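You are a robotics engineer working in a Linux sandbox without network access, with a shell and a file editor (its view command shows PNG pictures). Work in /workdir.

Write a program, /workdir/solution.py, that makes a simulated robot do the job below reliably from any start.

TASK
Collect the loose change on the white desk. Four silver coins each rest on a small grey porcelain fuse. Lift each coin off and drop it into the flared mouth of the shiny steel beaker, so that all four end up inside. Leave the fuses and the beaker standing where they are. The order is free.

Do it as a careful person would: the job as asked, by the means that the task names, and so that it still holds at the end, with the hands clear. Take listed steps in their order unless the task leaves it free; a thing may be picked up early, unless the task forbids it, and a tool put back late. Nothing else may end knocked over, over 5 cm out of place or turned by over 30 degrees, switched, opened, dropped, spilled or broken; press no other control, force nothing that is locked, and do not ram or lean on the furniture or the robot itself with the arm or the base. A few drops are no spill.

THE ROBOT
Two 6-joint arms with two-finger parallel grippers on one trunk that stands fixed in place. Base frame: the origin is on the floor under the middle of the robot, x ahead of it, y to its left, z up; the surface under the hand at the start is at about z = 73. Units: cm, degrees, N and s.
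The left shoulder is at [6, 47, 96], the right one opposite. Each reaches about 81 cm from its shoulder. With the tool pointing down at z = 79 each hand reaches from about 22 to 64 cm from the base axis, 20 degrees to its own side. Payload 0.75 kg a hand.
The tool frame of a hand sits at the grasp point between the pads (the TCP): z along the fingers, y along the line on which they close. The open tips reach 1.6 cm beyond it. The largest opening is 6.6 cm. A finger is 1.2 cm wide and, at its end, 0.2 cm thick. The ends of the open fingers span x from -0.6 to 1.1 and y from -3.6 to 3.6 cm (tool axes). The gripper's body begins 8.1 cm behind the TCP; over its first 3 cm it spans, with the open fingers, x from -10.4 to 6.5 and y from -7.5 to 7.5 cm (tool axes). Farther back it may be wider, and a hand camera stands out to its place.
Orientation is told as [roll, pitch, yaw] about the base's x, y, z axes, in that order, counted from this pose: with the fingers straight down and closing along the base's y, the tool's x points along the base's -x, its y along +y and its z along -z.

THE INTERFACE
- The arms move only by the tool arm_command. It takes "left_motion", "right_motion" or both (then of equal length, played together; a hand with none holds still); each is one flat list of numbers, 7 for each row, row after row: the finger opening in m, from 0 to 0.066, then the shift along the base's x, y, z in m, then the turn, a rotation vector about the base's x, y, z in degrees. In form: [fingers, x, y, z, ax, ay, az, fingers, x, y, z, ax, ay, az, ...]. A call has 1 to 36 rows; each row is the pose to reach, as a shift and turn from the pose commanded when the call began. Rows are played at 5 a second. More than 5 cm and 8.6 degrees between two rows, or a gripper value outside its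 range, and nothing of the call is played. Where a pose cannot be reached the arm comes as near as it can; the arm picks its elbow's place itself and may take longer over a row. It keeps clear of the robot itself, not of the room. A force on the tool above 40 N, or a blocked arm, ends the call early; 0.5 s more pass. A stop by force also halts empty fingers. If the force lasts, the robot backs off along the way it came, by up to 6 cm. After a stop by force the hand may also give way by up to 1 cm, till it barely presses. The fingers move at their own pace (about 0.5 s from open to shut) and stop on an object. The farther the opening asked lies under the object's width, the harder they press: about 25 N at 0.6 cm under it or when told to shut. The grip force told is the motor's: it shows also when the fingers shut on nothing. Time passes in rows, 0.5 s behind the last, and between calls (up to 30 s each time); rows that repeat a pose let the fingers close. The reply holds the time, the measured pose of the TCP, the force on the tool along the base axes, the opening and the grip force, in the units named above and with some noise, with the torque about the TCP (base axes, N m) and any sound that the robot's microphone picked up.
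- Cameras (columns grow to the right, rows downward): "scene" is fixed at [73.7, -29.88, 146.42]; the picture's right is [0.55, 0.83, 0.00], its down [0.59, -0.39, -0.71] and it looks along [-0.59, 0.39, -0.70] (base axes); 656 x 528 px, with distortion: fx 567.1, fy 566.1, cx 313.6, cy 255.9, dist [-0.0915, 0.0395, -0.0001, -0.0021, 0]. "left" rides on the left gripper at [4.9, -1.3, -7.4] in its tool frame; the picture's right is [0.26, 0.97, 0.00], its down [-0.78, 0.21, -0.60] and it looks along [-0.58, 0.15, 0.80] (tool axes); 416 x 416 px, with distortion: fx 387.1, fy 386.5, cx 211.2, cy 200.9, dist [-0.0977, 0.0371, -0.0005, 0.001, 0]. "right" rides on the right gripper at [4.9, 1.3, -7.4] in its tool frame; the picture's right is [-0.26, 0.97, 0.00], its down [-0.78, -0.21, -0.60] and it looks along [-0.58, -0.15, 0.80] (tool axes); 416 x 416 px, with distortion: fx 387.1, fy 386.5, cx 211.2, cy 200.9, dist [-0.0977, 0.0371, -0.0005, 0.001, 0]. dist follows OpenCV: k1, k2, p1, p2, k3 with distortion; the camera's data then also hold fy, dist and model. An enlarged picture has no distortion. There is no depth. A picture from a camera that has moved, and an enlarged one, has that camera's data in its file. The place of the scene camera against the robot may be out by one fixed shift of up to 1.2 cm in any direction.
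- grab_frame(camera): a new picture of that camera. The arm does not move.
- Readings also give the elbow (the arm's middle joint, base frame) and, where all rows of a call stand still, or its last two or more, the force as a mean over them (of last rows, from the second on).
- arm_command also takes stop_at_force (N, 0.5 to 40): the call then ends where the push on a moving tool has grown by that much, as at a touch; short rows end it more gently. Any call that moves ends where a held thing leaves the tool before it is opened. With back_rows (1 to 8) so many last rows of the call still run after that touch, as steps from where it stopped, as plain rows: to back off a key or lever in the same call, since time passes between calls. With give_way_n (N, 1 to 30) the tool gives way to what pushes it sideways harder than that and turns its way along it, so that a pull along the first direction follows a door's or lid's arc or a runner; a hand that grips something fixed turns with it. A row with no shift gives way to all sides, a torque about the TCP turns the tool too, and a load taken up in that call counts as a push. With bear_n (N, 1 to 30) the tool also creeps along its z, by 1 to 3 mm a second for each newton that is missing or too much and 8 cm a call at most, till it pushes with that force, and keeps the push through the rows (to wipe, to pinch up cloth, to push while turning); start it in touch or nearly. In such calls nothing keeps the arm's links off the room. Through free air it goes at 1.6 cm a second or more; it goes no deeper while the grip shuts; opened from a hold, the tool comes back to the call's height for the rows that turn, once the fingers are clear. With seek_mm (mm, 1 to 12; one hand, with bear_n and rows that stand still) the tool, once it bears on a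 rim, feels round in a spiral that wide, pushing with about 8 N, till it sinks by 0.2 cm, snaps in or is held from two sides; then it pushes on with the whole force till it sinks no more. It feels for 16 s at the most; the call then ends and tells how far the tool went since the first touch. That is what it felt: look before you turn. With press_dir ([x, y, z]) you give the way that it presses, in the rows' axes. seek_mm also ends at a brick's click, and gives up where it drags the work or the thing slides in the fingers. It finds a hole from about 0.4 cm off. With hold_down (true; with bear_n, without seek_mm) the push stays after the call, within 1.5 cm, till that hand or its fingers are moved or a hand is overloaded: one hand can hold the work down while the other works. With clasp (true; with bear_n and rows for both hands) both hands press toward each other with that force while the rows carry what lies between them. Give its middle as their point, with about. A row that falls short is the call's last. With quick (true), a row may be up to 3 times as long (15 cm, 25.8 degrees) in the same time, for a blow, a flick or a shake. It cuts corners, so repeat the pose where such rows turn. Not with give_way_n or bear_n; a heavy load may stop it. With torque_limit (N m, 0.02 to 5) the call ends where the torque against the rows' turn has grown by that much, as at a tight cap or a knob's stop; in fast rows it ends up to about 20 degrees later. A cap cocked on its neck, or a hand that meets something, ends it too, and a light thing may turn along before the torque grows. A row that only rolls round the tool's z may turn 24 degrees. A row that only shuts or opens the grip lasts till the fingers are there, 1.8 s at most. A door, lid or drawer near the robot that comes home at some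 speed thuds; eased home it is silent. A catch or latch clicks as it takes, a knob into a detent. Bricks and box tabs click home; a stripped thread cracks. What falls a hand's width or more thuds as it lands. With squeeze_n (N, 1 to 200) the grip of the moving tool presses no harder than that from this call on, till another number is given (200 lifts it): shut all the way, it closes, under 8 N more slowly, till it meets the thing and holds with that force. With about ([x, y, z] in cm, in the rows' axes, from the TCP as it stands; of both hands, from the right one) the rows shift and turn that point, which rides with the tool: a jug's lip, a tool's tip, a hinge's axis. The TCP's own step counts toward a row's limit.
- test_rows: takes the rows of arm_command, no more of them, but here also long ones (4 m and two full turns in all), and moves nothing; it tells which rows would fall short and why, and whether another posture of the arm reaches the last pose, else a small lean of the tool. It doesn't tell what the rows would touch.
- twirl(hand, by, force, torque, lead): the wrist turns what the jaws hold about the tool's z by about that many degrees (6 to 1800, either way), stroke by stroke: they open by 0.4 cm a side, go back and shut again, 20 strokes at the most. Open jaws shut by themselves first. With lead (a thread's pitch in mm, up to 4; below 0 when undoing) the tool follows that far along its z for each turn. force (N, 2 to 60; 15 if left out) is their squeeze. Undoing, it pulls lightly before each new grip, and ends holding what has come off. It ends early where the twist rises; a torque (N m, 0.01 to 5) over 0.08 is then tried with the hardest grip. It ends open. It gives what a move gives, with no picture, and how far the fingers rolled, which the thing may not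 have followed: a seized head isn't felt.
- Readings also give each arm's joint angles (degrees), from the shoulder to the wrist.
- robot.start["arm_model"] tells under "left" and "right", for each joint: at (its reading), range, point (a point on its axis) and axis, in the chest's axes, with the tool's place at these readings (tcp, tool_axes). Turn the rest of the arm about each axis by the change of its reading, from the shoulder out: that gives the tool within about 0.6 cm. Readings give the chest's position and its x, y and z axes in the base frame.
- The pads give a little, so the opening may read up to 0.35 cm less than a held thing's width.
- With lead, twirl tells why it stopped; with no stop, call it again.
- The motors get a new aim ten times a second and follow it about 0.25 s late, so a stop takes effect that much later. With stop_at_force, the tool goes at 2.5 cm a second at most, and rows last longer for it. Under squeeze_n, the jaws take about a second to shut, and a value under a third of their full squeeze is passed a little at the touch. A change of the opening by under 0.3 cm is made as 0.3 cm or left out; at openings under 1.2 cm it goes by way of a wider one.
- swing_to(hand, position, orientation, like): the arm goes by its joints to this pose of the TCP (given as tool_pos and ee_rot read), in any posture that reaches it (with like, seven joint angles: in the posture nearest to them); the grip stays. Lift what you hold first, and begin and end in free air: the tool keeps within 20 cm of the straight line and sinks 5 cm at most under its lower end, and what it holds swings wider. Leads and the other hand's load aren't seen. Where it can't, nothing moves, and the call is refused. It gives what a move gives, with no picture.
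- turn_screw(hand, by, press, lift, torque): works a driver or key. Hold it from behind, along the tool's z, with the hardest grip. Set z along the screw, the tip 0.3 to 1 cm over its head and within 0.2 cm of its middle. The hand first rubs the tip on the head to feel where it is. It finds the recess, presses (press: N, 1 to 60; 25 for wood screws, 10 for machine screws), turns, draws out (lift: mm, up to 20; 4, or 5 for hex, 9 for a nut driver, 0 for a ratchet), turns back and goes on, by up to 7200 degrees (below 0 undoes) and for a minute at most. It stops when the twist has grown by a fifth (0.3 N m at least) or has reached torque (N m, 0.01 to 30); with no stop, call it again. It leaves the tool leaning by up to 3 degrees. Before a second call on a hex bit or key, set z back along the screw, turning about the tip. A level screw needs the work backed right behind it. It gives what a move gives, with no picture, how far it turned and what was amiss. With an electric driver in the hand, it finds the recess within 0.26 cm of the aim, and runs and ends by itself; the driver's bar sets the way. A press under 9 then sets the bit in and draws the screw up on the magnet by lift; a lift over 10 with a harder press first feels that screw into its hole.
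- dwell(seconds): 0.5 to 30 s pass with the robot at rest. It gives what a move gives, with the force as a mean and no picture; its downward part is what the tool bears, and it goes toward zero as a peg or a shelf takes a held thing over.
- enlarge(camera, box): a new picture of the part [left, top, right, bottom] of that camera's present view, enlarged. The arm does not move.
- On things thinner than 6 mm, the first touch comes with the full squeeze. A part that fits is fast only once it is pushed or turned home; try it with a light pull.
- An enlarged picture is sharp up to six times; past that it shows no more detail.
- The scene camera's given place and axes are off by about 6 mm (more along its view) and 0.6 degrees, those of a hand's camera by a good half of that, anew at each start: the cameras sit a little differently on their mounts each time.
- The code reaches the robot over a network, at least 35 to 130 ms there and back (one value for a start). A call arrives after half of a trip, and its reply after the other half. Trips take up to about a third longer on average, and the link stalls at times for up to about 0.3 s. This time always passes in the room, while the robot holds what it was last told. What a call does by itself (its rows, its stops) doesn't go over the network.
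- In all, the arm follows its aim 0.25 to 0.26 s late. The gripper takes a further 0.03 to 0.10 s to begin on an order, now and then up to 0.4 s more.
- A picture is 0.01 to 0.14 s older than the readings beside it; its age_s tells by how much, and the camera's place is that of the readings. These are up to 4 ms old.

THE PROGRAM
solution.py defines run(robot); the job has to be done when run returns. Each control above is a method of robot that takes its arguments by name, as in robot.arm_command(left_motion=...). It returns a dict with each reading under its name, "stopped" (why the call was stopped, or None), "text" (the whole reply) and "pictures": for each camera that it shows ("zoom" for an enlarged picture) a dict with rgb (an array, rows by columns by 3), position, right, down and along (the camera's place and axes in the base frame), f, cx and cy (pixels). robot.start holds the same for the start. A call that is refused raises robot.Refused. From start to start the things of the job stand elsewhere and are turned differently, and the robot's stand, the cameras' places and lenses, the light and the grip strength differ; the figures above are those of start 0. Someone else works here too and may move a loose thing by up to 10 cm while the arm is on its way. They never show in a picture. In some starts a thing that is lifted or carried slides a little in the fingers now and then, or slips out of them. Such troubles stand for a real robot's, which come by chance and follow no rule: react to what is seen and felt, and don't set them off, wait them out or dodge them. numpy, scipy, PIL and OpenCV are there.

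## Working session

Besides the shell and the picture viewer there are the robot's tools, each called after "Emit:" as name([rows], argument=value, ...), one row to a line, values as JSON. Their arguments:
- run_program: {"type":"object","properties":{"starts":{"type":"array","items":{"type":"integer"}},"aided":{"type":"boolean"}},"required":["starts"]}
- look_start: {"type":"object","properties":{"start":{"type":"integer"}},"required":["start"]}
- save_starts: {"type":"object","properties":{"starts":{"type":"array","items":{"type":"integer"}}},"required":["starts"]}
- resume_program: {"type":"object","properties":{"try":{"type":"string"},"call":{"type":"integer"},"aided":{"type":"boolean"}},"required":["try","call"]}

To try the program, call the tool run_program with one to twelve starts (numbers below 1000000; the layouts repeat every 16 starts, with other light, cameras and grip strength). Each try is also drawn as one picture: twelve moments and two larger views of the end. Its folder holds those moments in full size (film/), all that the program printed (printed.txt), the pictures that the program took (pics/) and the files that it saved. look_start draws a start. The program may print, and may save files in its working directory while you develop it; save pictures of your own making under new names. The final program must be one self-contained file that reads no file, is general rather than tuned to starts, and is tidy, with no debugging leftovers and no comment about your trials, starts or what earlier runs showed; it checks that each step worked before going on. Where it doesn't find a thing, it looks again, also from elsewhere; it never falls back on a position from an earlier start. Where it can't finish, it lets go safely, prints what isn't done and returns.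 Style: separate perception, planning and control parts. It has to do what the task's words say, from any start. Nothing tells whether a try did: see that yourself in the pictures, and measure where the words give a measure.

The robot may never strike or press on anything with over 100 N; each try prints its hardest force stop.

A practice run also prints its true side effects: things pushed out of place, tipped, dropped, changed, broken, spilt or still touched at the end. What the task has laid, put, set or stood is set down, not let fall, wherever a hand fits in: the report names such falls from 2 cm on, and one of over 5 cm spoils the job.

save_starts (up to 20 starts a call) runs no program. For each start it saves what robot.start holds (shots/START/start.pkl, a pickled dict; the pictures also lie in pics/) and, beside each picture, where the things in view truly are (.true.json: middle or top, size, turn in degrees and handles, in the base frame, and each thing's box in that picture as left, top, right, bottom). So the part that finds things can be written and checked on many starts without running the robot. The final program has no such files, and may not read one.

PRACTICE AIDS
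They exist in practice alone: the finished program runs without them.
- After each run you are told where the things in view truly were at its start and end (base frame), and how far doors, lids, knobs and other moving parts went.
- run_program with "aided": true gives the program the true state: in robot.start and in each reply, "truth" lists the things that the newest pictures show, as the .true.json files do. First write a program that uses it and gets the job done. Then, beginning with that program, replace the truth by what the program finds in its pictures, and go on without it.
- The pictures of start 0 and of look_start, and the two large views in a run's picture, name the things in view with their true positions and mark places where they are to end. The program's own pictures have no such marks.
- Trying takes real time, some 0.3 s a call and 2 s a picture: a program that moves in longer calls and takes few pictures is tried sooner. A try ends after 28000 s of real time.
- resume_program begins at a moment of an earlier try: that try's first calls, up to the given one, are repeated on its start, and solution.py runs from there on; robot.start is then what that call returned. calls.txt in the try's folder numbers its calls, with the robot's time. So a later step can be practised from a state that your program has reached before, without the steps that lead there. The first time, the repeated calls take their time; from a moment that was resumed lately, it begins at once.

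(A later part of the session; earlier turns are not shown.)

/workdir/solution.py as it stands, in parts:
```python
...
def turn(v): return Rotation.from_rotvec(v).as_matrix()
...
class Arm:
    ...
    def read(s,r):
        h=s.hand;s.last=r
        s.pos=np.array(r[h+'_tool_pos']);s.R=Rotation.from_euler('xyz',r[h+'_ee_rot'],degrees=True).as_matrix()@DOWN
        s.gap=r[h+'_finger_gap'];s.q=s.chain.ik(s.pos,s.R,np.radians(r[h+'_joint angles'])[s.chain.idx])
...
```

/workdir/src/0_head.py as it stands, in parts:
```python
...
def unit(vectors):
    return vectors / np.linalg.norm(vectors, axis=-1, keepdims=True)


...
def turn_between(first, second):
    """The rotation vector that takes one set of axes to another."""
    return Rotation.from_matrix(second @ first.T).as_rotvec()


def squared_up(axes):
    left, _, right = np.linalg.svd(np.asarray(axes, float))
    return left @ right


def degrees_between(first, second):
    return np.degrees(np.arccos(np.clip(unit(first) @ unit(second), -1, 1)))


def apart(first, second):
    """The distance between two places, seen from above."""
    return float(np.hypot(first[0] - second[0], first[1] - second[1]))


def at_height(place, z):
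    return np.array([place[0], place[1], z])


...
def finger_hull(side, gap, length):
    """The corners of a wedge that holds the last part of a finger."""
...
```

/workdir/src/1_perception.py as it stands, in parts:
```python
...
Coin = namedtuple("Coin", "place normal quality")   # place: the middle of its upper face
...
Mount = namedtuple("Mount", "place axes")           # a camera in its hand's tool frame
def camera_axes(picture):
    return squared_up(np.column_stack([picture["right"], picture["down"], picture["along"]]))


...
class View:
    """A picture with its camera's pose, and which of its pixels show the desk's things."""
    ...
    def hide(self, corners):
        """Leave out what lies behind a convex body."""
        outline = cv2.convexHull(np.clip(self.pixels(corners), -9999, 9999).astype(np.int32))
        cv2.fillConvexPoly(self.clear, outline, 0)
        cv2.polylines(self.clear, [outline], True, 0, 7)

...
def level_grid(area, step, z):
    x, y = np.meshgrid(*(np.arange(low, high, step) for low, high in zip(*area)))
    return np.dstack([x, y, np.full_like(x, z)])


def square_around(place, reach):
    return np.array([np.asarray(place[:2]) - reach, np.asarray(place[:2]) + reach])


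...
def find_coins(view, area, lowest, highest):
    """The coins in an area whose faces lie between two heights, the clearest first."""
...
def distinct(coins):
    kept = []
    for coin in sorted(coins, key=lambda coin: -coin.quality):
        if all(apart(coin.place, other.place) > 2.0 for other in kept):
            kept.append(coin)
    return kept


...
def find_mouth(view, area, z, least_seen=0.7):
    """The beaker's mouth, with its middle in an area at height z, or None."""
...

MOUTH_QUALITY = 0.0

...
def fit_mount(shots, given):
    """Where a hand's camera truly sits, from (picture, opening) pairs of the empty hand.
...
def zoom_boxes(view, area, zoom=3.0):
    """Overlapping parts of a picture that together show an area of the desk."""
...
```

```bash
cd /workdir; df -h . | tail -1; sed -i 's/^MOUTH_QUALITY = 0.0/MOUTH_QUALITY = 0.5/' src/1_perception.py
cat > src/2_planning.py <<'E'
# ---------------------------------------------------------------------------------- planning

PINCH = np.array([0.25, 0.0, 0.6])      # where a coin is held, in the tool frame
APPROACH_GAP = 5.0
RELEASE_GAP = 4.2
TRAVEL_Z = DESK_Z + BEAKER_HEIGHT + TIP_Z + 3.0
WRIST_REACH = 57.5


class Chain:
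    """The kinematics of one arm; joint angles in radians."""

    def __init__(self, start, hand):
        model = start["arm_model"][hand]
        chest, origin = np.array(start["chest axes"]).T, np.array(start["chest position"])
        self.moving = [i for i, axis in enumerate(model["axis"]) if np.any(axis)]
        self.home = np.radians(model["at"])[self.moving]
        self.limits = np.radians(model["range"])[self.moving]
        self.points = np.array(model["point"])[self.moving] @ chest.T + origin
        self.axles = unit(np.array(model["axis"])[self.moving] @ chest.T)
        self.tcp = chest @ model["tcp"] + origin
        self.tool = squared_up(chest @ np.array(model["tool_axes"]).T)
        self.shoulder = self.points[1]
        self.hand_length = np.linalg.norm(self.tcp - self.points[4])

    def pose(self, joints):
        """The tool's place and axes, and the Jacobian."""
        rotation, shift, axles, points = np.eye(3), np.zeros(3), [], []
        steps = turn(self.axles * (joints - self.home)[:, None])
        for axle, point, step in zip(self.axles, self.points, steps):
            axles.append(rotation @ axle)
            points.append(rotation @ point + shift)
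            shift, rotation = shift + rotation @ (point - step @ point), rotation @ step
        place = rotation @ self.tcp + shift
        jacobian = np.hstack([np.cross(axles, place - np.array(points)), axles]).T
        return place, rotation @ self.tool, jacobian

    def solve(self, place, axes, joints):
        """The joint angles for a pose, found from the given ones; None if there are none."""
        for _ in range(40):
            now, facing, jacobian = self.pose(joints)
            error = np.append(place - now, turn_between(facing, axes))
            if np.abs(error).max() < 1e-4:
                inside = (joints > self.limits[:, 0]) & (joints < self.limits[:, 1])
                return joints if inside.all() else None
            step = np.linalg.lstsq(jacobian, error, rcond=1e-5)[0]
            joints = joints + step / max(1.0, np.abs(step).max() / 0.3)
        return None

    def stretch(self, place, axes):
        """How far the wrist is from the shoulder at a pose."""
        return np.linalg.norm(place - self.hand_length * axes[:, 2] - self.shoulder)

    def reaches(self, place, axes):
        return (self.stretch(place, axes) < WRIST_REACH
                and self.solve(place, axes, self.home) is not None)

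    def bearing(self, place):
        """The yaw at which the hand faces straight away from the shoulder."""
        return np.degrees(np.arctan2(place[1] - self.shoulder[1], place[0] - self.shoulder[0]))


def attitude(yaw, lean=0.0):
    """The axes of a tool that points down, its fingers leaning ahead, in degrees."""
    return turn(np.radians([0, 0, yaw])) @ turn(np.radians([0, -lean, 0])) @ POINTING_DOWN


def hand_points(gap):
    """Points all over the fingers and the underside of the gripper's body."""
    fingers = [finger_hull(side, gap, length) for side in (-1, 1) for length in np.arange(1, 9.1)]
    return np.vstack(fingers + [level_grid(BODY[:, :2] + [[0.0], [0.5]], 1.0, BODY[1, 2]).reshape(-1, 3)])


def beaker_clearance(points, mouth):
    """How far some points stay from the beaker as they come straight down."""
    beside = np.linalg.norm(points[:, :2] - mouth[:2], axis=1) - BEAKER_RADIUS - 0.2
    return np.maximum(beside, points[:, 2] - mouth[2]).min()


def plan_pinch(chain, coin, mouth):
    """The tool axes to pinch a coin with, clear of the beaker, and their cost; or None."""
    points, options = hand_points(APPROACH_GAP) - PINCH, []
    for lean in range(0, 36, 5):
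        for swing in range(-135, 136, 15):
            axes = attitude(chain.bearing(coin) + swing, lean)
            room = beaker_clearance(coin + points @ axes.T, mouth)
            if room > 0.4:
                options.append((abs(swing) / 30 + lean / 4 + 8 * max(0.0, 1.6 - room), axes))
    for cost, axes in sorted(options, key=lambda option: option[0]):
        place = coin - axes @ PINCH
        if chain.reaches(place, axes) and chain.reaches(at_height(place, TRAVEL_Z), axes):
            return axes, cost + chain.stretch(place, axes) / 5
    return None


def plan_hold(chain, target):
    """The most upright pose that holds a coin at a target, or None."""
    for lean in range(0, 56, 2):
        axes = attitude(chain.bearing(target), lean)
        if chain.reaches(target - axes @ PINCH, axes):
            return target - axes @ PINCH, axes
    return None


def plan_look(chain, mount, target, z, yaw=None):
    """A pose at height z from which the hand's camera sees a target past the fingertips."""
    sight = np.array([-0.45, -0.11 * mount.place[1], 1.0])
    for lean in range(0, 41, 5):
        axes = attitude(chain.bearing(target) if yaw is None else yaw, lean)
        camera, ray = axes @ mount.place, axes @ sight
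        place = target - camera - ray * (target[2] - z - camera[2]) / ray[2]
        if chain.reaches(place, axes):
            return place, axes
    return None


def plan_rest(chain):
    """A pose off to the arm's own side."""
    place = chain.shoulder * [1, 0.92, 1] + [25.0, 0.0, 6.0]
    return place, attitude(chain.bearing(place))


E
cat > src/3_control.py <<'E'
# ----------------------------------------------------------------------------------- control

JOINT_PLAY = np.radians([0.2, 1.05, 0.5, 0.1, 0.12, 0.2])   # each way, before friction yields
SQUEEZE = 15.0


class Setback(Exception):
    """A step did not work; the job goes on by looking anew."""


class Arm:
    """Moves one arm, and takes pictures with its camera."""

    def __init__(self, robot, hand):
        self.robot, self.hand = robot, hand
        self.chain = Chain(robot.start, hand)
        self.twist = np.eye(3)          # from the tool's axes as read to its true ones
        self.twist_known = False
        self.lag = np.zeros(6)          # the middle of each joint's play, against its command
        self._read(robot.start)
        self.commanded = (self.place, self.axes)
        self.opening = WIDE_OPEN
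        picture = robot.start["pictures"][hand]
        self.given_mount = Mount(self.axes.T @ (picture["position"] - self.place),
                                 self.axes.T @ camera_axes(picture))
        self.mount, self.mount_known = self.given_mount, False
        self.finger_shots = [(picture, self.gap)]

    @property
    def axes(self):
        return self.read_axes @ self.twist

    def _read(self, reply):
        name = self.hand + "_"
        self.place = np.array(reply[name + "tool_pos"], float)
        rotation = Rotation.from_euler("xyz", reply[name + "ee_rot"], degrees=True)
        self.read_axes = rotation.as_matrix() @ POINTING_DOWN
        self.gap = reply[name + "finger_gap"]
        rough = np.radians(reply[name + "joint angles"])[self.chain.moving]
        fine = self.chain.solve(self.place, self.read_axes, rough)
        self.joints = rough if fine is None else fine

    def _play(self, rows, **options):
        """Play rows of (shift in cm, turn in degrees) at the present opening."""
        motion = [float(value) for shift, turned in rows
                  for value in (self.opening / 100, *(shift / 100), *turned)]
        reply = self.robot.arm_command(**{self.hand + "_motion": motion}, **options)
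        self._read(reply)
        if reply["stopped"]:
            self.commanded = self.chain.pose(self.joints + self.lag)[:2]
            raise Setback(f"the {self.hand} arm stopped: {reply['stopped']}")

    def _drive(self, joints, speed):
        """Go straight to the pose of some joint angles, aiming past each joint's play."""
        before = self.joints
        ways = np.sign(joints - before) * (np.abs(joints - before) > np.radians(0.1))
        aim = joints + self.lag + ways * JOINT_PLAY
        place, axes, _ = self.chain.pose(aim)
        shift, turned = place - self.commanded[0], np.degrees(turn_between(self.commanded[1], axes))
        count = max(2, 7.5 * np.linalg.norm(shift) / speed, np.linalg.norm(turned) / 5.5)
        time = np.linspace(0, 1, min(int(np.ceil(count)), 35) + 1)[1:]
        shares = np.append(time * time * (3 - 2 * time), 1.0)
        self._play([(shift * share, turned * share) for share in shares])
        self.commanded = (place, axes)
        moved, behind = self.joints - before, aim - self.joints
        self.lag = np.where(np.abs(moved) > np.radians(0.15), behind - np.sign(moved) * JOINT_PLAY,
                            np.clip(self.lag, behind - JOINT_PLAY, behind + JOINT_PLAY))

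    def move(self, place, axes, opening=None, speed=15.0):
        """Go straight to a pose, at up to a speed in cm/s."""
        joints = self.chain.solve(place, axes @ self.twist.T, self.joints)
        if joints is None:
            raise Setback(f"the {self.hand} arm cannot reach {np.round(place)}")
        if opening is not None:
            self.opening = opening
        self._drive(joints, speed)

    def nudge(self, shift):
        """Shift the fingertips sideways by a few mm with the wrist, which has the least play."""
        joints = self.joints.copy()
        joints[3:5] += np.linalg.solve(self.chain.pose(joints)[2][:2, 3:5], shift[:2])
        self._drive(joints, 5.0)

    def rise(self, speed=15.0):
        """Go straight up until the fingers are above the beaker's rim."""
        if self.place[2] < TRAVEL_Z - 1.0:
            self.move(at_height(self.place, TRAVEL_Z), self.axes, speed=speed)

    def travel(self, place, axes, opening=None, speed=22.0):
        self.rise()
        self.move(place, axes, opening, speed)

    def rest(self):
        place, axes = plan_rest(self.chain)
        if np.linalg.norm(place - self.place) > 3:
            self.travel(place, axes, WIDE_OPEN)

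    def set_fingers(self, opening, rows, **options):
        self.opening = opening
        self._play([(np.zeros(3), np.zeros(3))] * rows, **options)

    def grip(self):
        self.set_fingers(0.0, 6, squeeze_n=SQUEEZE)

    def release(self):
        self.set_fingers(RELEASE_GAP, 3)

    def holds_coin(self):
        return self.opening == 0 and COIN_WIDTH - 0.6 < self.gap < COIN_WIDTH + 0.2

    def view(self, picture):
        """A picture of this hand's camera, with the corrected pose and without the hand."""
        view = View(picture, self.place + self.axes @ self.mount.place, self.axes @ self.mount.axes)
        for side in (-1, 1):
            view.hide(self.place + finger_hull(side, self.gap, 6.5) @ self.axes.T)
        return view

    def look(self):
        picture = self.robot.grab_frame(camera=self.hand)["pictures"][self.hand]
        if not self.mount_known and self.opening > COIN_WIDTH:
            self.finger_shots = self.finger_shots[-2:] + [(picture, self.gap)]
            mount = fit_mount(self.finger_shots, self.given_mount)
            if mount:
                self.mount, self.mount_known = mount, len(self.finger_shots) == 3
        return self.view(picture)

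    def level_by(self, coin):
        """Correct the tool's axes by a coin that lies level, and return the coin as then seen."""
        tilt = degrees_between(coin.normal, UP)
        if coin.quality < 0.85 or tilt > (3.0 if self.twist_known else 10.0):
            return coin
        righting = turn(np.cross(coin.normal, UP) * (0.6 if self.twist_known else 1.0))
        self.twist, self.twist_known = self.read_axes.T @ righting @ self.axes, True
        return Coin(self.place + righting @ (coin.place - self.place), righting @ coin.normal,
                    coin.quality)


E
cat > src/4_job.py <<'E'
# --------------------------------------------------------------------------------------- job

RIM_Z = DESK_Z + BEAKER_HEIGHT
COIN_HEIGHTS = (DESK_Z - 0.8, DESK_Z + FUSE_HEIGHT + 1.2)


class Job:
    def __init__(self, robot):
        self.robot = robot
        self.arms = [Arm(robot, hand) for hand in ("right", "left")]
        self.sighted = []
        self.mouth = None
        self.delivered = 0

    def scene_view(self):
        return View(self.robot.grab_frame(camera="scene")["pictures"]["scene"])

    def scan_scene(self):
        view = self.scene_view()
        mouth = find_mouth(view, WORK_AREA, RIM_Z)
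        if mouth:
            self.mouth = mouth.place
        coins = []
        for box in zoom_boxes(view, WORK_AREA):
            zoom = self.robot.enlarge(camera="scene", box=box)["pictures"]["zoom"]
            coins += find_coins(View(zoom), WORK_AREA, *COIN_HEIGHTS)
        self.sighted = distinct(coins)

    def sight_coin(self, arm, place, reach, depth):
        coins = find_coins(arm.look(), square_around(place, reach + 2), place[2] - depth, place[2] + depth)
        if not coins:
            raise Setback(f"no coin shows near {np.round(place)}")
        return min(coins, key=lambda coin: apart(coin.place, place))

    def pick(self, arm, coin):
        arm.travel(*plan_look(arm.chain, arm.mount, coin.place, TRAVEL_Z), WIDE_OPEN)
        coin = self.sight_coin(arm, coin.place, 4.0, 2.5)
        coin = arm.level_by(coin)
        axes, _ = plan_pinch(arm.chain, coin.place, self.mouth)
        arm.move(at_height(coin.place - axes @ PINCH, TRAVEL_Z), axes, APPROACH_GAP)
        arm.move(coin.place - axes @ PINCH + 3.0 * UP, axes, speed=10.0)
        coin = arm.level_by(self.sight_coin(arm, coin.place, 1.5, 1.0))
        arm.move(coin.place - COIN_THICKNESS / 2 * UP - axes @ PINCH, axes, speed=5.0)
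        for _ in range(5):
            coin = self.sight_coin(arm, coin.place, 1.0, 0.6)
            miss = coin.place - COIN_THICKNESS / 2 * UP - arm.place - arm.axes @ PINCH
            if np.linalg.norm(miss[:2]) < 0.1:
                break
            arm.nudge(miss)
        arm.grip()
        if not arm.holds_coin():
            arm.release()
            raise Setback("the fingers did not close on the coin")
        arm.move(arm.place + 1.5 * UP, arm.axes, speed=4.0)
        arm.look()
        arm.rise()

    def deliver(self, arm):
        for _ in range(3):
            arm.travel(*plan_hold(arm.chain, at_height(self.mouth, TRAVEL_Z - PINCH[2])), speed=15.0)
            mouth = find_mouth(arm.look(), square_around(self.mouth, 4.0), RIM_Z, 0.35)
            if not mouth:
                raise Setback("no beaker")
            moved, self.mouth = apart(mouth.place, self.mouth), mouth.place
            if moved < 2.0:
                break
        arm.move(*plan_hold(arm.chain, self.mouth + 1.8 * UP), speed=6.0)
        arm.look()
        if not arm.holds_coin():
            raise Setback("lost")
        arm.release()
        self.delivered += 1
        arm.travel(*plan_look(arm.chain, arm.mount, at_height(self.mouth, DESK_Z + 3), TRAVEL_Z + 4), WIDE_OPEN)
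        arm.look()

    def run(self):
        self.scan_scene()
        for coin in sorted(self.sighted, key=lambda c: c.place[1]):
            plans = [(plan_pinch(arm.chain, coin.place, self.mouth), arm) for arm in self.arms]
            arm = min((p for p in plans if p[0]), key=lambda p: p[0][1])[1]
            try:
                for other in self.arms:
                    if other is not arm:
                        other.rest()
                self.pick(arm, coin)
                self.deliver(arm)
            except Setback as setback:
                print(setback)
                arm.look()
        for arm in self.arms:
            arm.rest()
        self.scan_scene()


def run(robot):
    Job(robot).run()
E
cat > dev/hook.py <<'E'


# ---- development logging
import pickle as _pickle
np.set_printoptions(precision=2,suppress=True,linewidth=200)
_LOG=[];_TXT=open('trace.txt','w')
def _p(*a): print(*a,file=_TXT,flush=True)
def _wrap(name,fmt):
    f=globals()[name]
    def g(*a,**k):
        r=f(*a,**k); _p('   ',name,fmt(a,r))
        if isinstance(a[0],View):
            v=a[0];pic=dict(v.picture);pic['rgb']=cv2.imencode('.png',pic['rgb'])[1]
            _LOG.append(dict(fn=name,pic=pic,place=v.place,axes=v.axes,clear=np.packbits(v.clear),args=a[1:],kw=k,n=_R.n,out=[tuple(c) for c in r] if isinstance(r,list) else (tuple(r) if r else None)))
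        return r
    globals()[name]=g
_wrap('find_coins',lambda a,r:' '.join(f'{c.place}{np.degrees(c.normal[:2]).round(1)} q{c.quality:.2f}' for c in r))
_wrap('find_mouth',lambda a,r:r and f'{r.place} q{r.quality:.2f}')
_wrap('fit_mount',lambda a,r:r and r.place)
class _R:
    n=0
    def __init__(s,r): s.r=r;s.start=r.start;s.Refused=r.Refused
    def __getattr__(s,k):
        f=getattr(s.r,k)
        def g(**kw):
            r=f(**kw);_R.n+=1
            if k=='arm_command':
                h='left' if 'left_motion' in kw else 'right';m=kw[h+'_motion']
                extra=[l for l in r['text'].split('\n') if not l.startswith(('left','right','clock','chest'))]
                _p(_R.n,f"t={r['clock']}",h[0],len(m)//7,f'o={m[-7]*100:.1f}',r[h+'_tool_pos'],r[h+'_ee_rot'],'gap',r[h+'_finger_gap'],'grip',r[h+'_grasp_force'],'F',r[h+'_force'],r['stopped'] or '',*extra)
            elif k!='enlarge': _p(_R.n,k,kw)
            return r
        return g
_nudge=Arm.nudge
def _n(s,d): _p('    nudge',d);return _nudge(s,d)
Arm.nudge=_n
_run=run
_print=print
def print(*a,**k):
    if 'file' not in k: _print('>>',*a,file=_TXT,flush=True)
    _print(*a,**k)
def run(robot):
    try:_run(_R(robot))
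    finally:_pickle.dump(_LOG,open('log.pkl','wb'))
E
cat > dev/build.sh <<'E'
cd /workdir; cat src/*.py > solution.py; for f in "$@"; do cat dev/$f.py >> solution.py; done; python3 -c "import ast;ast.parse(open('solution.py').read())"
E
sh dev/build.sh hook
```

```text
/dev/vda        252G  1.5G   80G   2% /
```

Emit:
run_program(starts=[0])

```text
start 0: the program ran to its end; ended at 120 s after 107 calls; force stops 0; side effects: none; picture: runs/006_start0/film.png
truly, at the start (base frame, cm): coin middle [39.0, -18.0, 77.4], turned -90.0 degrees; steel beaker middle [32.4, 3.7, 78.5], turned -88.0 degrees; coin middle [33.0, -10.0, 77.4], turned -90.0 degrees; coin middle [33.0, 14.0, 77.4], turned -90.0 degrees; coin middle [39.0, 22.0, 77.4], turned -90.0 degrees; porcelain fuse middle [33.0, -10.0, 75.1], turned -90.0 degrees; porcelain fuse middle [39.0, -18.0, 75.1], turned -90.0 degrees; porcelain fuse middle [33.0, 14.0, 75.1], turned -90.0 degrees; porcelain fuse middle [39.0, 22.0, 75.1], turned -90.0 degrees; keyboard right key middle [49.2, -7.6, 74.3], slid to -0.0 (shut 0.0, open 0.3); computer mouse middle [49.0, -24.0, 74.9], turned -10.0 degrees; keyboard left key middle [49.1, -3.8, 74.3], slid to -0.0 (shut 0.0, open 0.3); keyboard down key middle [51.3, -7.6, 74.3], slid to -0.0 (shut 0.0, open 0.3); keyboard up key middle [51.2, -3.7, 74.3], slid to -0.0 (shut 0.0, open 0.3); keyboard ctrl key middle [48.4, 17.8, 74.3], slid to -0.0 (shut 0.0, open 0.3); keyboard fn key middle [48.5, 14.9, 74.3], slid to -0.0 (shut 0.0, open 0.3)
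truly, at the end (base frame, cm): coin middle [33.2, 3.9, 73.5], turned -74.0 degrees; steel beaker middle [32.3, 3.6, 78.5], turned -88.0 degrees; coin middle [32.4, 2.7, 73.7], turned 155.0 degrees; coin middle [32.0, 2.8, 74.1], turned -120.0 degrees; document folder middle [35.0, -49.8, 74.7], turned -88.0 degrees; document folder middle [35.0, -49.8, 74.0], turned -90.0 degrees; document folder middle [35.0, -49.8, 73.3], turned -91.0 degrees; stapler arm middle [49.1, 46.9, 77.1], turned to -0.0 degrees (shut 0.0, open 9.0); sticky note pad middle [45.0, -50.0, 75.5], turned -65.0 degrees; stapler middle [49.0, 47.0, 74.6], turned -30.0 degrees; porcelain fuse middle [39.0, 22.0, 75.1], turned -90.0 degrees; ballpoint pen middle [51.0, 36.0, 73.5], turned -10.0 degrees; porcelain fuse middle [39.0, -18.0, 75.1], turned -90.0 degrees; headset middle [54.9, 59.8, 75.9], turned -82.0 degrees; computer mouse middle [49.0, -24.0, 74.9], turned -10.0 degrees; lid middle [63.0, -33.5, 83.3], turned -90.0 degrees
truly, parts that move: keyboard right key slides from 0 (shut) to 3 (open) mm: -0 at the start, -0 to -0 on the way, -0 at the end; keyboard left key slides from 0 (shut) to 3 (open) mm: -0 at the start, -0 to -0 on the way, -0 at the end; keyboard down key slides from 0 (shut) to 3 (open) mm: -0 at the start, -0 to -0 on the way, -0 at the end; keyboard up key slides from 0 (shut) to 3 (open) mm: -0 at the start, -0 to -0 on the way, -0 at the end; keyboard ctrl key slides from 0 (shut) to 3 (open) mm: -0 at the start, -0 to -0 on the way, -0 at the end; keyboard fn key slides from 0 (shut) to 3 (open) mm: -0 at the start, -0 to -0 on the way, -0 at the end; stapler arm turns from 0 (shut) to 9 (open) degrees: -0 at the start, -0 to -0 on the way, -0 at the end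; enter key slides from 0 (shut) to 3 (open) mm: -0 at the start, -0 to -0 on the way, -0 at the end
```

```bash
cd /workdir; ls runs; cat runs/006_start0/trace.txt | grep -v 'find_coins $' | cut -c1-220
```

```text
002_start0
003_start0
004_start0
004_start1
004_start7
005_start2
005_start8
006_start0
1 grab_frame {'camera': 'scene'}
    find_mouth [32.75  3.03 84.  ] q0.88
    find_coins [33.1  13.58 76.82][-0.3  0. ] q1.00 [39.07 21.58 76.84][-0.4  0.1] q1.00
    find_coins [39.06 21.58 76.82][-0.3  0.2] q1.00
    find_coins [ 33.11 -10.36  76.79][-0.2 -0. ] q1.00
    find_coins [39.06 21.58 76.81][-0.4  0.1] q1.00 [33.07 13.6  76.75][-0.2  0. ] q1.00
    find_coins [39.07 21.58 76.81][-0.4  0.1] q1.00
    find_coins [ 33.13 -10.37  76.8 ][-0.3  0.1] q1.00 [ 39.12 -18.35  76.82][-0.2  0.1] q1.00
14 t=9.6 l 11 o=6.6 [30.64, 43.34, 102.3] [-0.8, 0.0, -8.4] gap 6.6 grip 0.2 F [12.2, -2.9, 5.5] 
15 t=11.9 r 9 o=6.6 [35.17, -20.34, 88.35] [0.7, 0.7, 40.8] gap 6.6 grip 0.0 F [1.7, 2.1, 6.4] 
16 grab_frame {'camera': 'right'}
    fit_mount [ 5.1   1.58 -7.74]
    find_coins [ 39.18 -18.24  77.55][-0.8  1.2] q1.00
17 t=13.8 r 4 o=5.0 [39.29, -17.81, 88.6] [-1.5, 0.1, 41.0] gap 5.0 grip 0.0 F [-11.5, -11.4, -1.5] 
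18 t=15.8 r 7 o=5.0 [38.94, -17.89, 81.06] [-1.0, 0.6, 41.6] gap 5.0 grip 0.1 F [3.7, 2.3, 5.7] 
19 grab_frame {'camera': 'right'}
    fit_mount [ 5.1   1.58 -7.74]
    find_coins [ 38.98 -17.9   77.52][-0.1 -0.3] q1.00
20 t=18.1 r 6 o=5.0 [39.2, -17.83, 77.9] [-1.6, 0.2, 41.0] gap 5.0 grip 0.1 F [2.3, 1.1, 5.8] 
21 grab_frame {'camera': 'right'}
    find_coins [ 38.97 -17.92  77.5 ][-0.1 -0.4] q0.88
22 t=20.9 r 6 o=0.0 [39.16, -17.82, 77.84] [-1.5, 0.2, 41.4] gap 2.87 grip 14.7 F [4.1, 3.6, 7.2] 
23 t=23.0 r 8 o=0.0 [39.27, -17.56, 79.42] [-1.5, -0.2, 41.6] gap 2.87 grip 14.7 F [1.7, 2.7, -7.8] 
24 grab_frame {'camera': 'right'}
25 t=24.9 r 6 o=0.0 [39.46, -17.61, 88.49] [-1.4, -0.2, 41.6] gap 2.87 grip 14.8 F [-1.2, -0.2, -10.3] 
26 t=28.0 r 13 o=0.0 [32.52, 3.27, 88.49] [-1.4, -3.8, 61.6] gap 2.87 grip 15.6 F [-13.5, -25.7, -3.5] 
27 grab_frame {'camera': 'right'}
    find_mouth [32.44  3.95 84.  ] q0.70
28 t=29.5 r 4 o=0.0 [32.45, 4.01, 86.37] [-1.5, -3.6, 62.9] gap 2.87 grip 15.2 F [-11.5, -24.6, -0.1] 
29 grab_frame {'camera': 'right'}
30 t=31.8 r 3 o=4.2 [32.47, 3.94, 86.42] [-1.8, -3.3, 62.9] gap 4.18 grip 0.0 F [-7.4, -16.0, -3.0]  heard: thud
31 t=33.1 r 4 o=4.2 [32.57, 4.1, 88.27] [-1.7, -3.7, 63.1] gap 4.18 grip 0.1 F [4.8, 11.3, -4.9] 
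32 t=34.5 r 4 o=6.6 [27.5, -0.05, 92.81] [-1.6, 0.0, 62.4] gap 6.58 grip 0.0 F [10.3, 22.3, -1.3] 
33 grab_frame {'camera': 'right'}
34 t=36.3 r 6 o=6.6 [29.54, -12.36, 89.34] [-0.9, 0.1, 53.4] gap 6.58 grip 0.1 F [9.9, 15.7, -2.5] 
35 grab_frame {'camera': 'right'}
    find_coins [33.05 -9.95 77.57][0.3 0.4] q1.00
36 t=37.9 r 4 o=5.0 [33.19, -9.64, 88.29] [-1.4, -0.2, 53.9] gap 4.98 grip 0.0 F [-11.3, -14.8, -0.3] 
37 t=39.8 r 7 o=5.0 [33.02, -9.87, 80.99] [-1.3, 0.6, 53.7] gap 4.98 grip 0.0 F [1.3, 2.8, 5.7] 
38 grab_frame {'camera': 'right'}
    find_coins [32.96 -9.89 77.5 ][-0.1 -0.2] q1.00
39 t=41.7 r 6 o=5.0 [33.11, -9.79, 77.94] [-1.3, 0.6, 53.9] gap 4.98 grip 0.0 F [1.3, 0.7, 5.8] 
40 grab_frame {'camera': 'right'}
    find_coins [32.97 -9.91 77.47][-0.1 -0.3] q0.94
41 t=44.2 r 6 o=0.0 [33.1, -9.8, 77.91] [-1.3, 0.6, 53.9] gap 2.99 grip 14.6 F [0.2, -0.1, 5.3] 
42 t=46.6 r 9 o=0.0 [33.21, -9.61, 79.31] [-1.3, 0.6, 53.9] gap 2.99 grip 14.3 F [-0.9, -2.5, -9.1] 
43 grab_frame {'camera': 'right'}
44 t=48.4 r 6 o=0.0 [33.29, -9.47, 88.57] [-1.3, 0.5, 53.9] gap 2.99 grip 14.1 F [-1.5, -0.9, -8.9] 
45 t=50.6 r 8 o=0.0 [32.36, 4.02, 88.59] [-1.5, -5.8, 62.6] gap 2.99 grip 14.6 F [-11.7, -25.8, -3.5] 
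46 grab_frame {'camera': 'right'}
    find_mouth [32.35  3.84 84.  ] q0.54
47 t=52.0 r 4 o=0.0 [32.49, 4.14, 86.38] [-1.2, -3.9, 62.3] gap 2.99 grip 14.0 F [-13.3, -25.3, -1.9] 
48 grab_frame {'camera': 'right'}
49 t=54.8 r 3 o=4.2 [32.56, 4.09, 86.41] [-1.4, -3.7, 62.4] gap 4.2 grip 0.1 F [-5.6, -11.8, -2.1]  heard: thud
50 t=56.1 r 4 o=4.2 [32.51, 4.07, 88.14] [-1.3, -3.2, 62.3] gap 4.2 grip 0.0 F [-1.4, -2.0, -9.7] 
51 t=57.5 r 4 o=6.6 [27.35, -0.0, 92.8] [-1.3, 0.0, 62.7] gap 6.6 grip 0.0 F [9.4, 20.8, -0.7] 
52 grab_frame {'camera': 'right'}
53 t=61.6 r 17 o=6.6 [30.6, -43.65, 102.65] [-1.1, -0.8, 8.2] gap 6.6 grip 0.0 F [5.6, 2.5, -4.0] 
54 t=64.6 l 12 o=6.6 [29.39, 15.68, 87.78] [0.1, 0.8, -51.1] gap 6.6 grip 0.1 F [-7.5, 12.8, 1.2] 
55 grab_frame {'camera': 'left'}
    fit_mount [ 5.32 -1.32 -7.52]
    find_coins [33.09 13.   77.67][-2.7  1. ] q1.00
56 t=67.1 l 7 o=5.0 [32.76, 13.06, 88.49] [1.0, -2.2, -82.0] gap 5.0 grip 0.0 F [-10.7, 12.5, -1.6] 
57 t=69.0 l 7 o=5.0 [32.3, 12.89, 81.05] [1.3, -2.4, -82.3] gap 5.0 grip 0.1 F [3.4, -3.5, 6.0] 
58 grab_frame {'camera': 'left'}
    fit_mount [ 5.32 -1.33 -7.51]
    find_coins [32.77 13.39 77.53][-0.9 -1.4] q1.00
59 t=71.3 l 6 o=5.0 [32.85, 13.1, 77.95] [2.1, -1.9, -81.8] gap 5.0 grip 0.1 F [0.8, -1.4, 5.9] 
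60 grab_frame {'camera': 'left'}
    find_coins [32.67 13.32 77.52][-0.3 -0.6] q1.00
    nudge [-0.14 -0.03  0.08]
61 t=72.6 l 3 o=5.0 [32.65, 13.1, 77.96] [1.5, -1.7, -81.3] gap 5.0 grip 0.2 F [1.1, -1.3, 0.0] 
62 grab_frame {'camera': 'left'}
    find_coins [32.68 13.3  77.53][-0.3 -0.5] q1.00
63 t=75.1 l 6 o=0.0 [32.67, 13.04, 77.97] [1.6, -1.8, -81.3] gap 2.96 grip 13.6 F [-4.1, 5.2, 0.3] 
64 t=77.0 l 7 o=0.0 [32.84, 12.84, 79.57] [1.8, -2.0, -81.3] gap 2.96 grip 14.9 F [-1.3, 2.0, -9.2] 
65 grab_frame {'camera': 'left'}
66 t=78.9 l 6 o=0.0 [32.93, 12.69, 88.66] [2.1, -2.2, -81.2] gap 2.96 grip 14.3 F [-1.8, 1.4, -9.3] 
67 t=80.6 l 6 o=0.0 [32.23, 3.66, 88.27] [2.8, -1.9, -58.6] gap 2.96 grip 13.8 F [-9.9, 19.3, -1.8] 
68 grab_frame {'camera': 'left'}
    find_mouth [31.97  2.73 84.  ] q0.78
69 t=82.2 l 4 o=0.0 [32.1, 2.68, 86.38] [2.3, -1.7, -59.5] gap 2.96 grip 14.4 F [-9.9, 17.1, 1.8] 
70 grab_frame {'camera': 'left'}
71 t=83.6 l 3 o=4.2 [32.13, 2.44, 86.43] [2.0, -1.9, -59.7] gap 4.15 grip 0.0 F [-11.1, 18.5, -0.6]  heard: thud
72 t=84.9 l 4 o=4.2 [32.19, 2.4, 88.51] [1.9, -2.0, -59.6] gap 4.15 grip 0.0 F [-1.5, 0.6, -8.7] 
73 t=86.3 l 4 o=6.6 [27.38, 6.08, 93.0] [1.9, -1.8, -59.6] gap 6.54 grip 0.0 F [9.0, -18.5, 0.5] 
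74 grab_frame {'camera': 'left'}
75 t=88.5 l 8 o=6.6 [35.69, 22.67, 88.94] [2.3, -2.2, -37.5] gap 6.54 grip 0.1 F [11.6, -11.4, -2.0] 
76 grab_frame {'camera': 'left'}
    find_coins [38.85 21.12 77.62][-0.2  0.9] q1.00
77 t=90.2 l 4 o=5.0 [38.98, 21.08, 88.21] [1.6, -2.1, -38.2] gap 5.05 grip 0.0 F [-12.5, 10.0, -1.6] 
78 t=92.2 l 7 o=5.0 [38.83, 21.17, 81.21] [1.6, -1.9, -38.2] gap 5.05 grip 0.1 F [3.5, -2.3, 6.5] 
79 grab_frame {'camera': 'left'}
    find_coins [38.84 21.4  77.56][-0.1  0.7] q1.00
80 t=94.1 l 6 o=5.0 [39.03, 21.26, 77.96] [1.5, -2.0, -38.2] gap 5.05 grip 0.1 F [3.1, -3.7, 6.2] 
81 grab_frame {'camera': 'left'}
    find_coins [38.8  21.42 77.53][-0. -0.] q0.92
82 t=96.9 l 6 o=0.0 [38.94, 21.33, 77.84] [1.5, -2.1, -38.5] gap 2.92 grip 15.1 F [-0.3, -0.7, 6.3] 
83 t=99.1 l 8 o=0.0 [39.06, 21.17, 79.46] [1.4, -2.3, -38.7] gap 2.92 grip 15.1 F [-2.7, 0.8, -9.4] 
84 grab_frame {'camera': 'left'}
85 t=100.9 l 6 o=0.0 [39.2, 21.06, 88.58] [1.8, -2.5, -38.6] gap 2.92 grip 15.1 F [-1.8, 1.2, -9.8] 
86 t=103.7 l 11 o=0.0 [32.19, 2.54, 88.32] [1.6, -2.5, -59.1] gap 2.92 grip 14.8 F [-10.7, 19.9, -1.6] 
87 grab_frame {'camera': 'left'}
    find_mouth [32.12  2.72 84.  ] q0.60
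88 t=105.4 l 5 o=0.0 [32.04, 2.75, 86.21] [1.6, -1.5, -59.8] gap 2.92 grip 16.0 F [-0.3, -1.0, 4.6] 
89 grab_frame {'camera': 'left'}
90 t=106.8 l 3 o=4.2 [32.07, 2.78, 86.17] [1.6, -1.4, -59.9] gap 4.23 grip 0.0 F [-0.3, -1.3, 4.3] 
91 t=108.2 l 4 o=4.2 [32.13, 2.6, 88.54] [1.5, -1.7, -60.1] gap 4.23 grip 0.1 F [0.6, -2.8, -7.9] 
92 t=109.5 l 4 o=6.6 [27.36, 6.57, 93.03] [1.4, -2.7, -59.6] gap 6.6 grip 0.0 F [10.3, -17.7, 0.2] 
93 grab_frame {'camera': 'left'}
94 t=113.2 l 15 o=6.6 [31.16, 43.42, 102.62] [1.6, -3.2, -8.2] gap 6.6 grip 0.1 F [5.8, -1.7, -5.0] 
95 grab_frame {'camera': 'scene'}
    find_mouth [32.69  2.99 84.  ] q0.85
```

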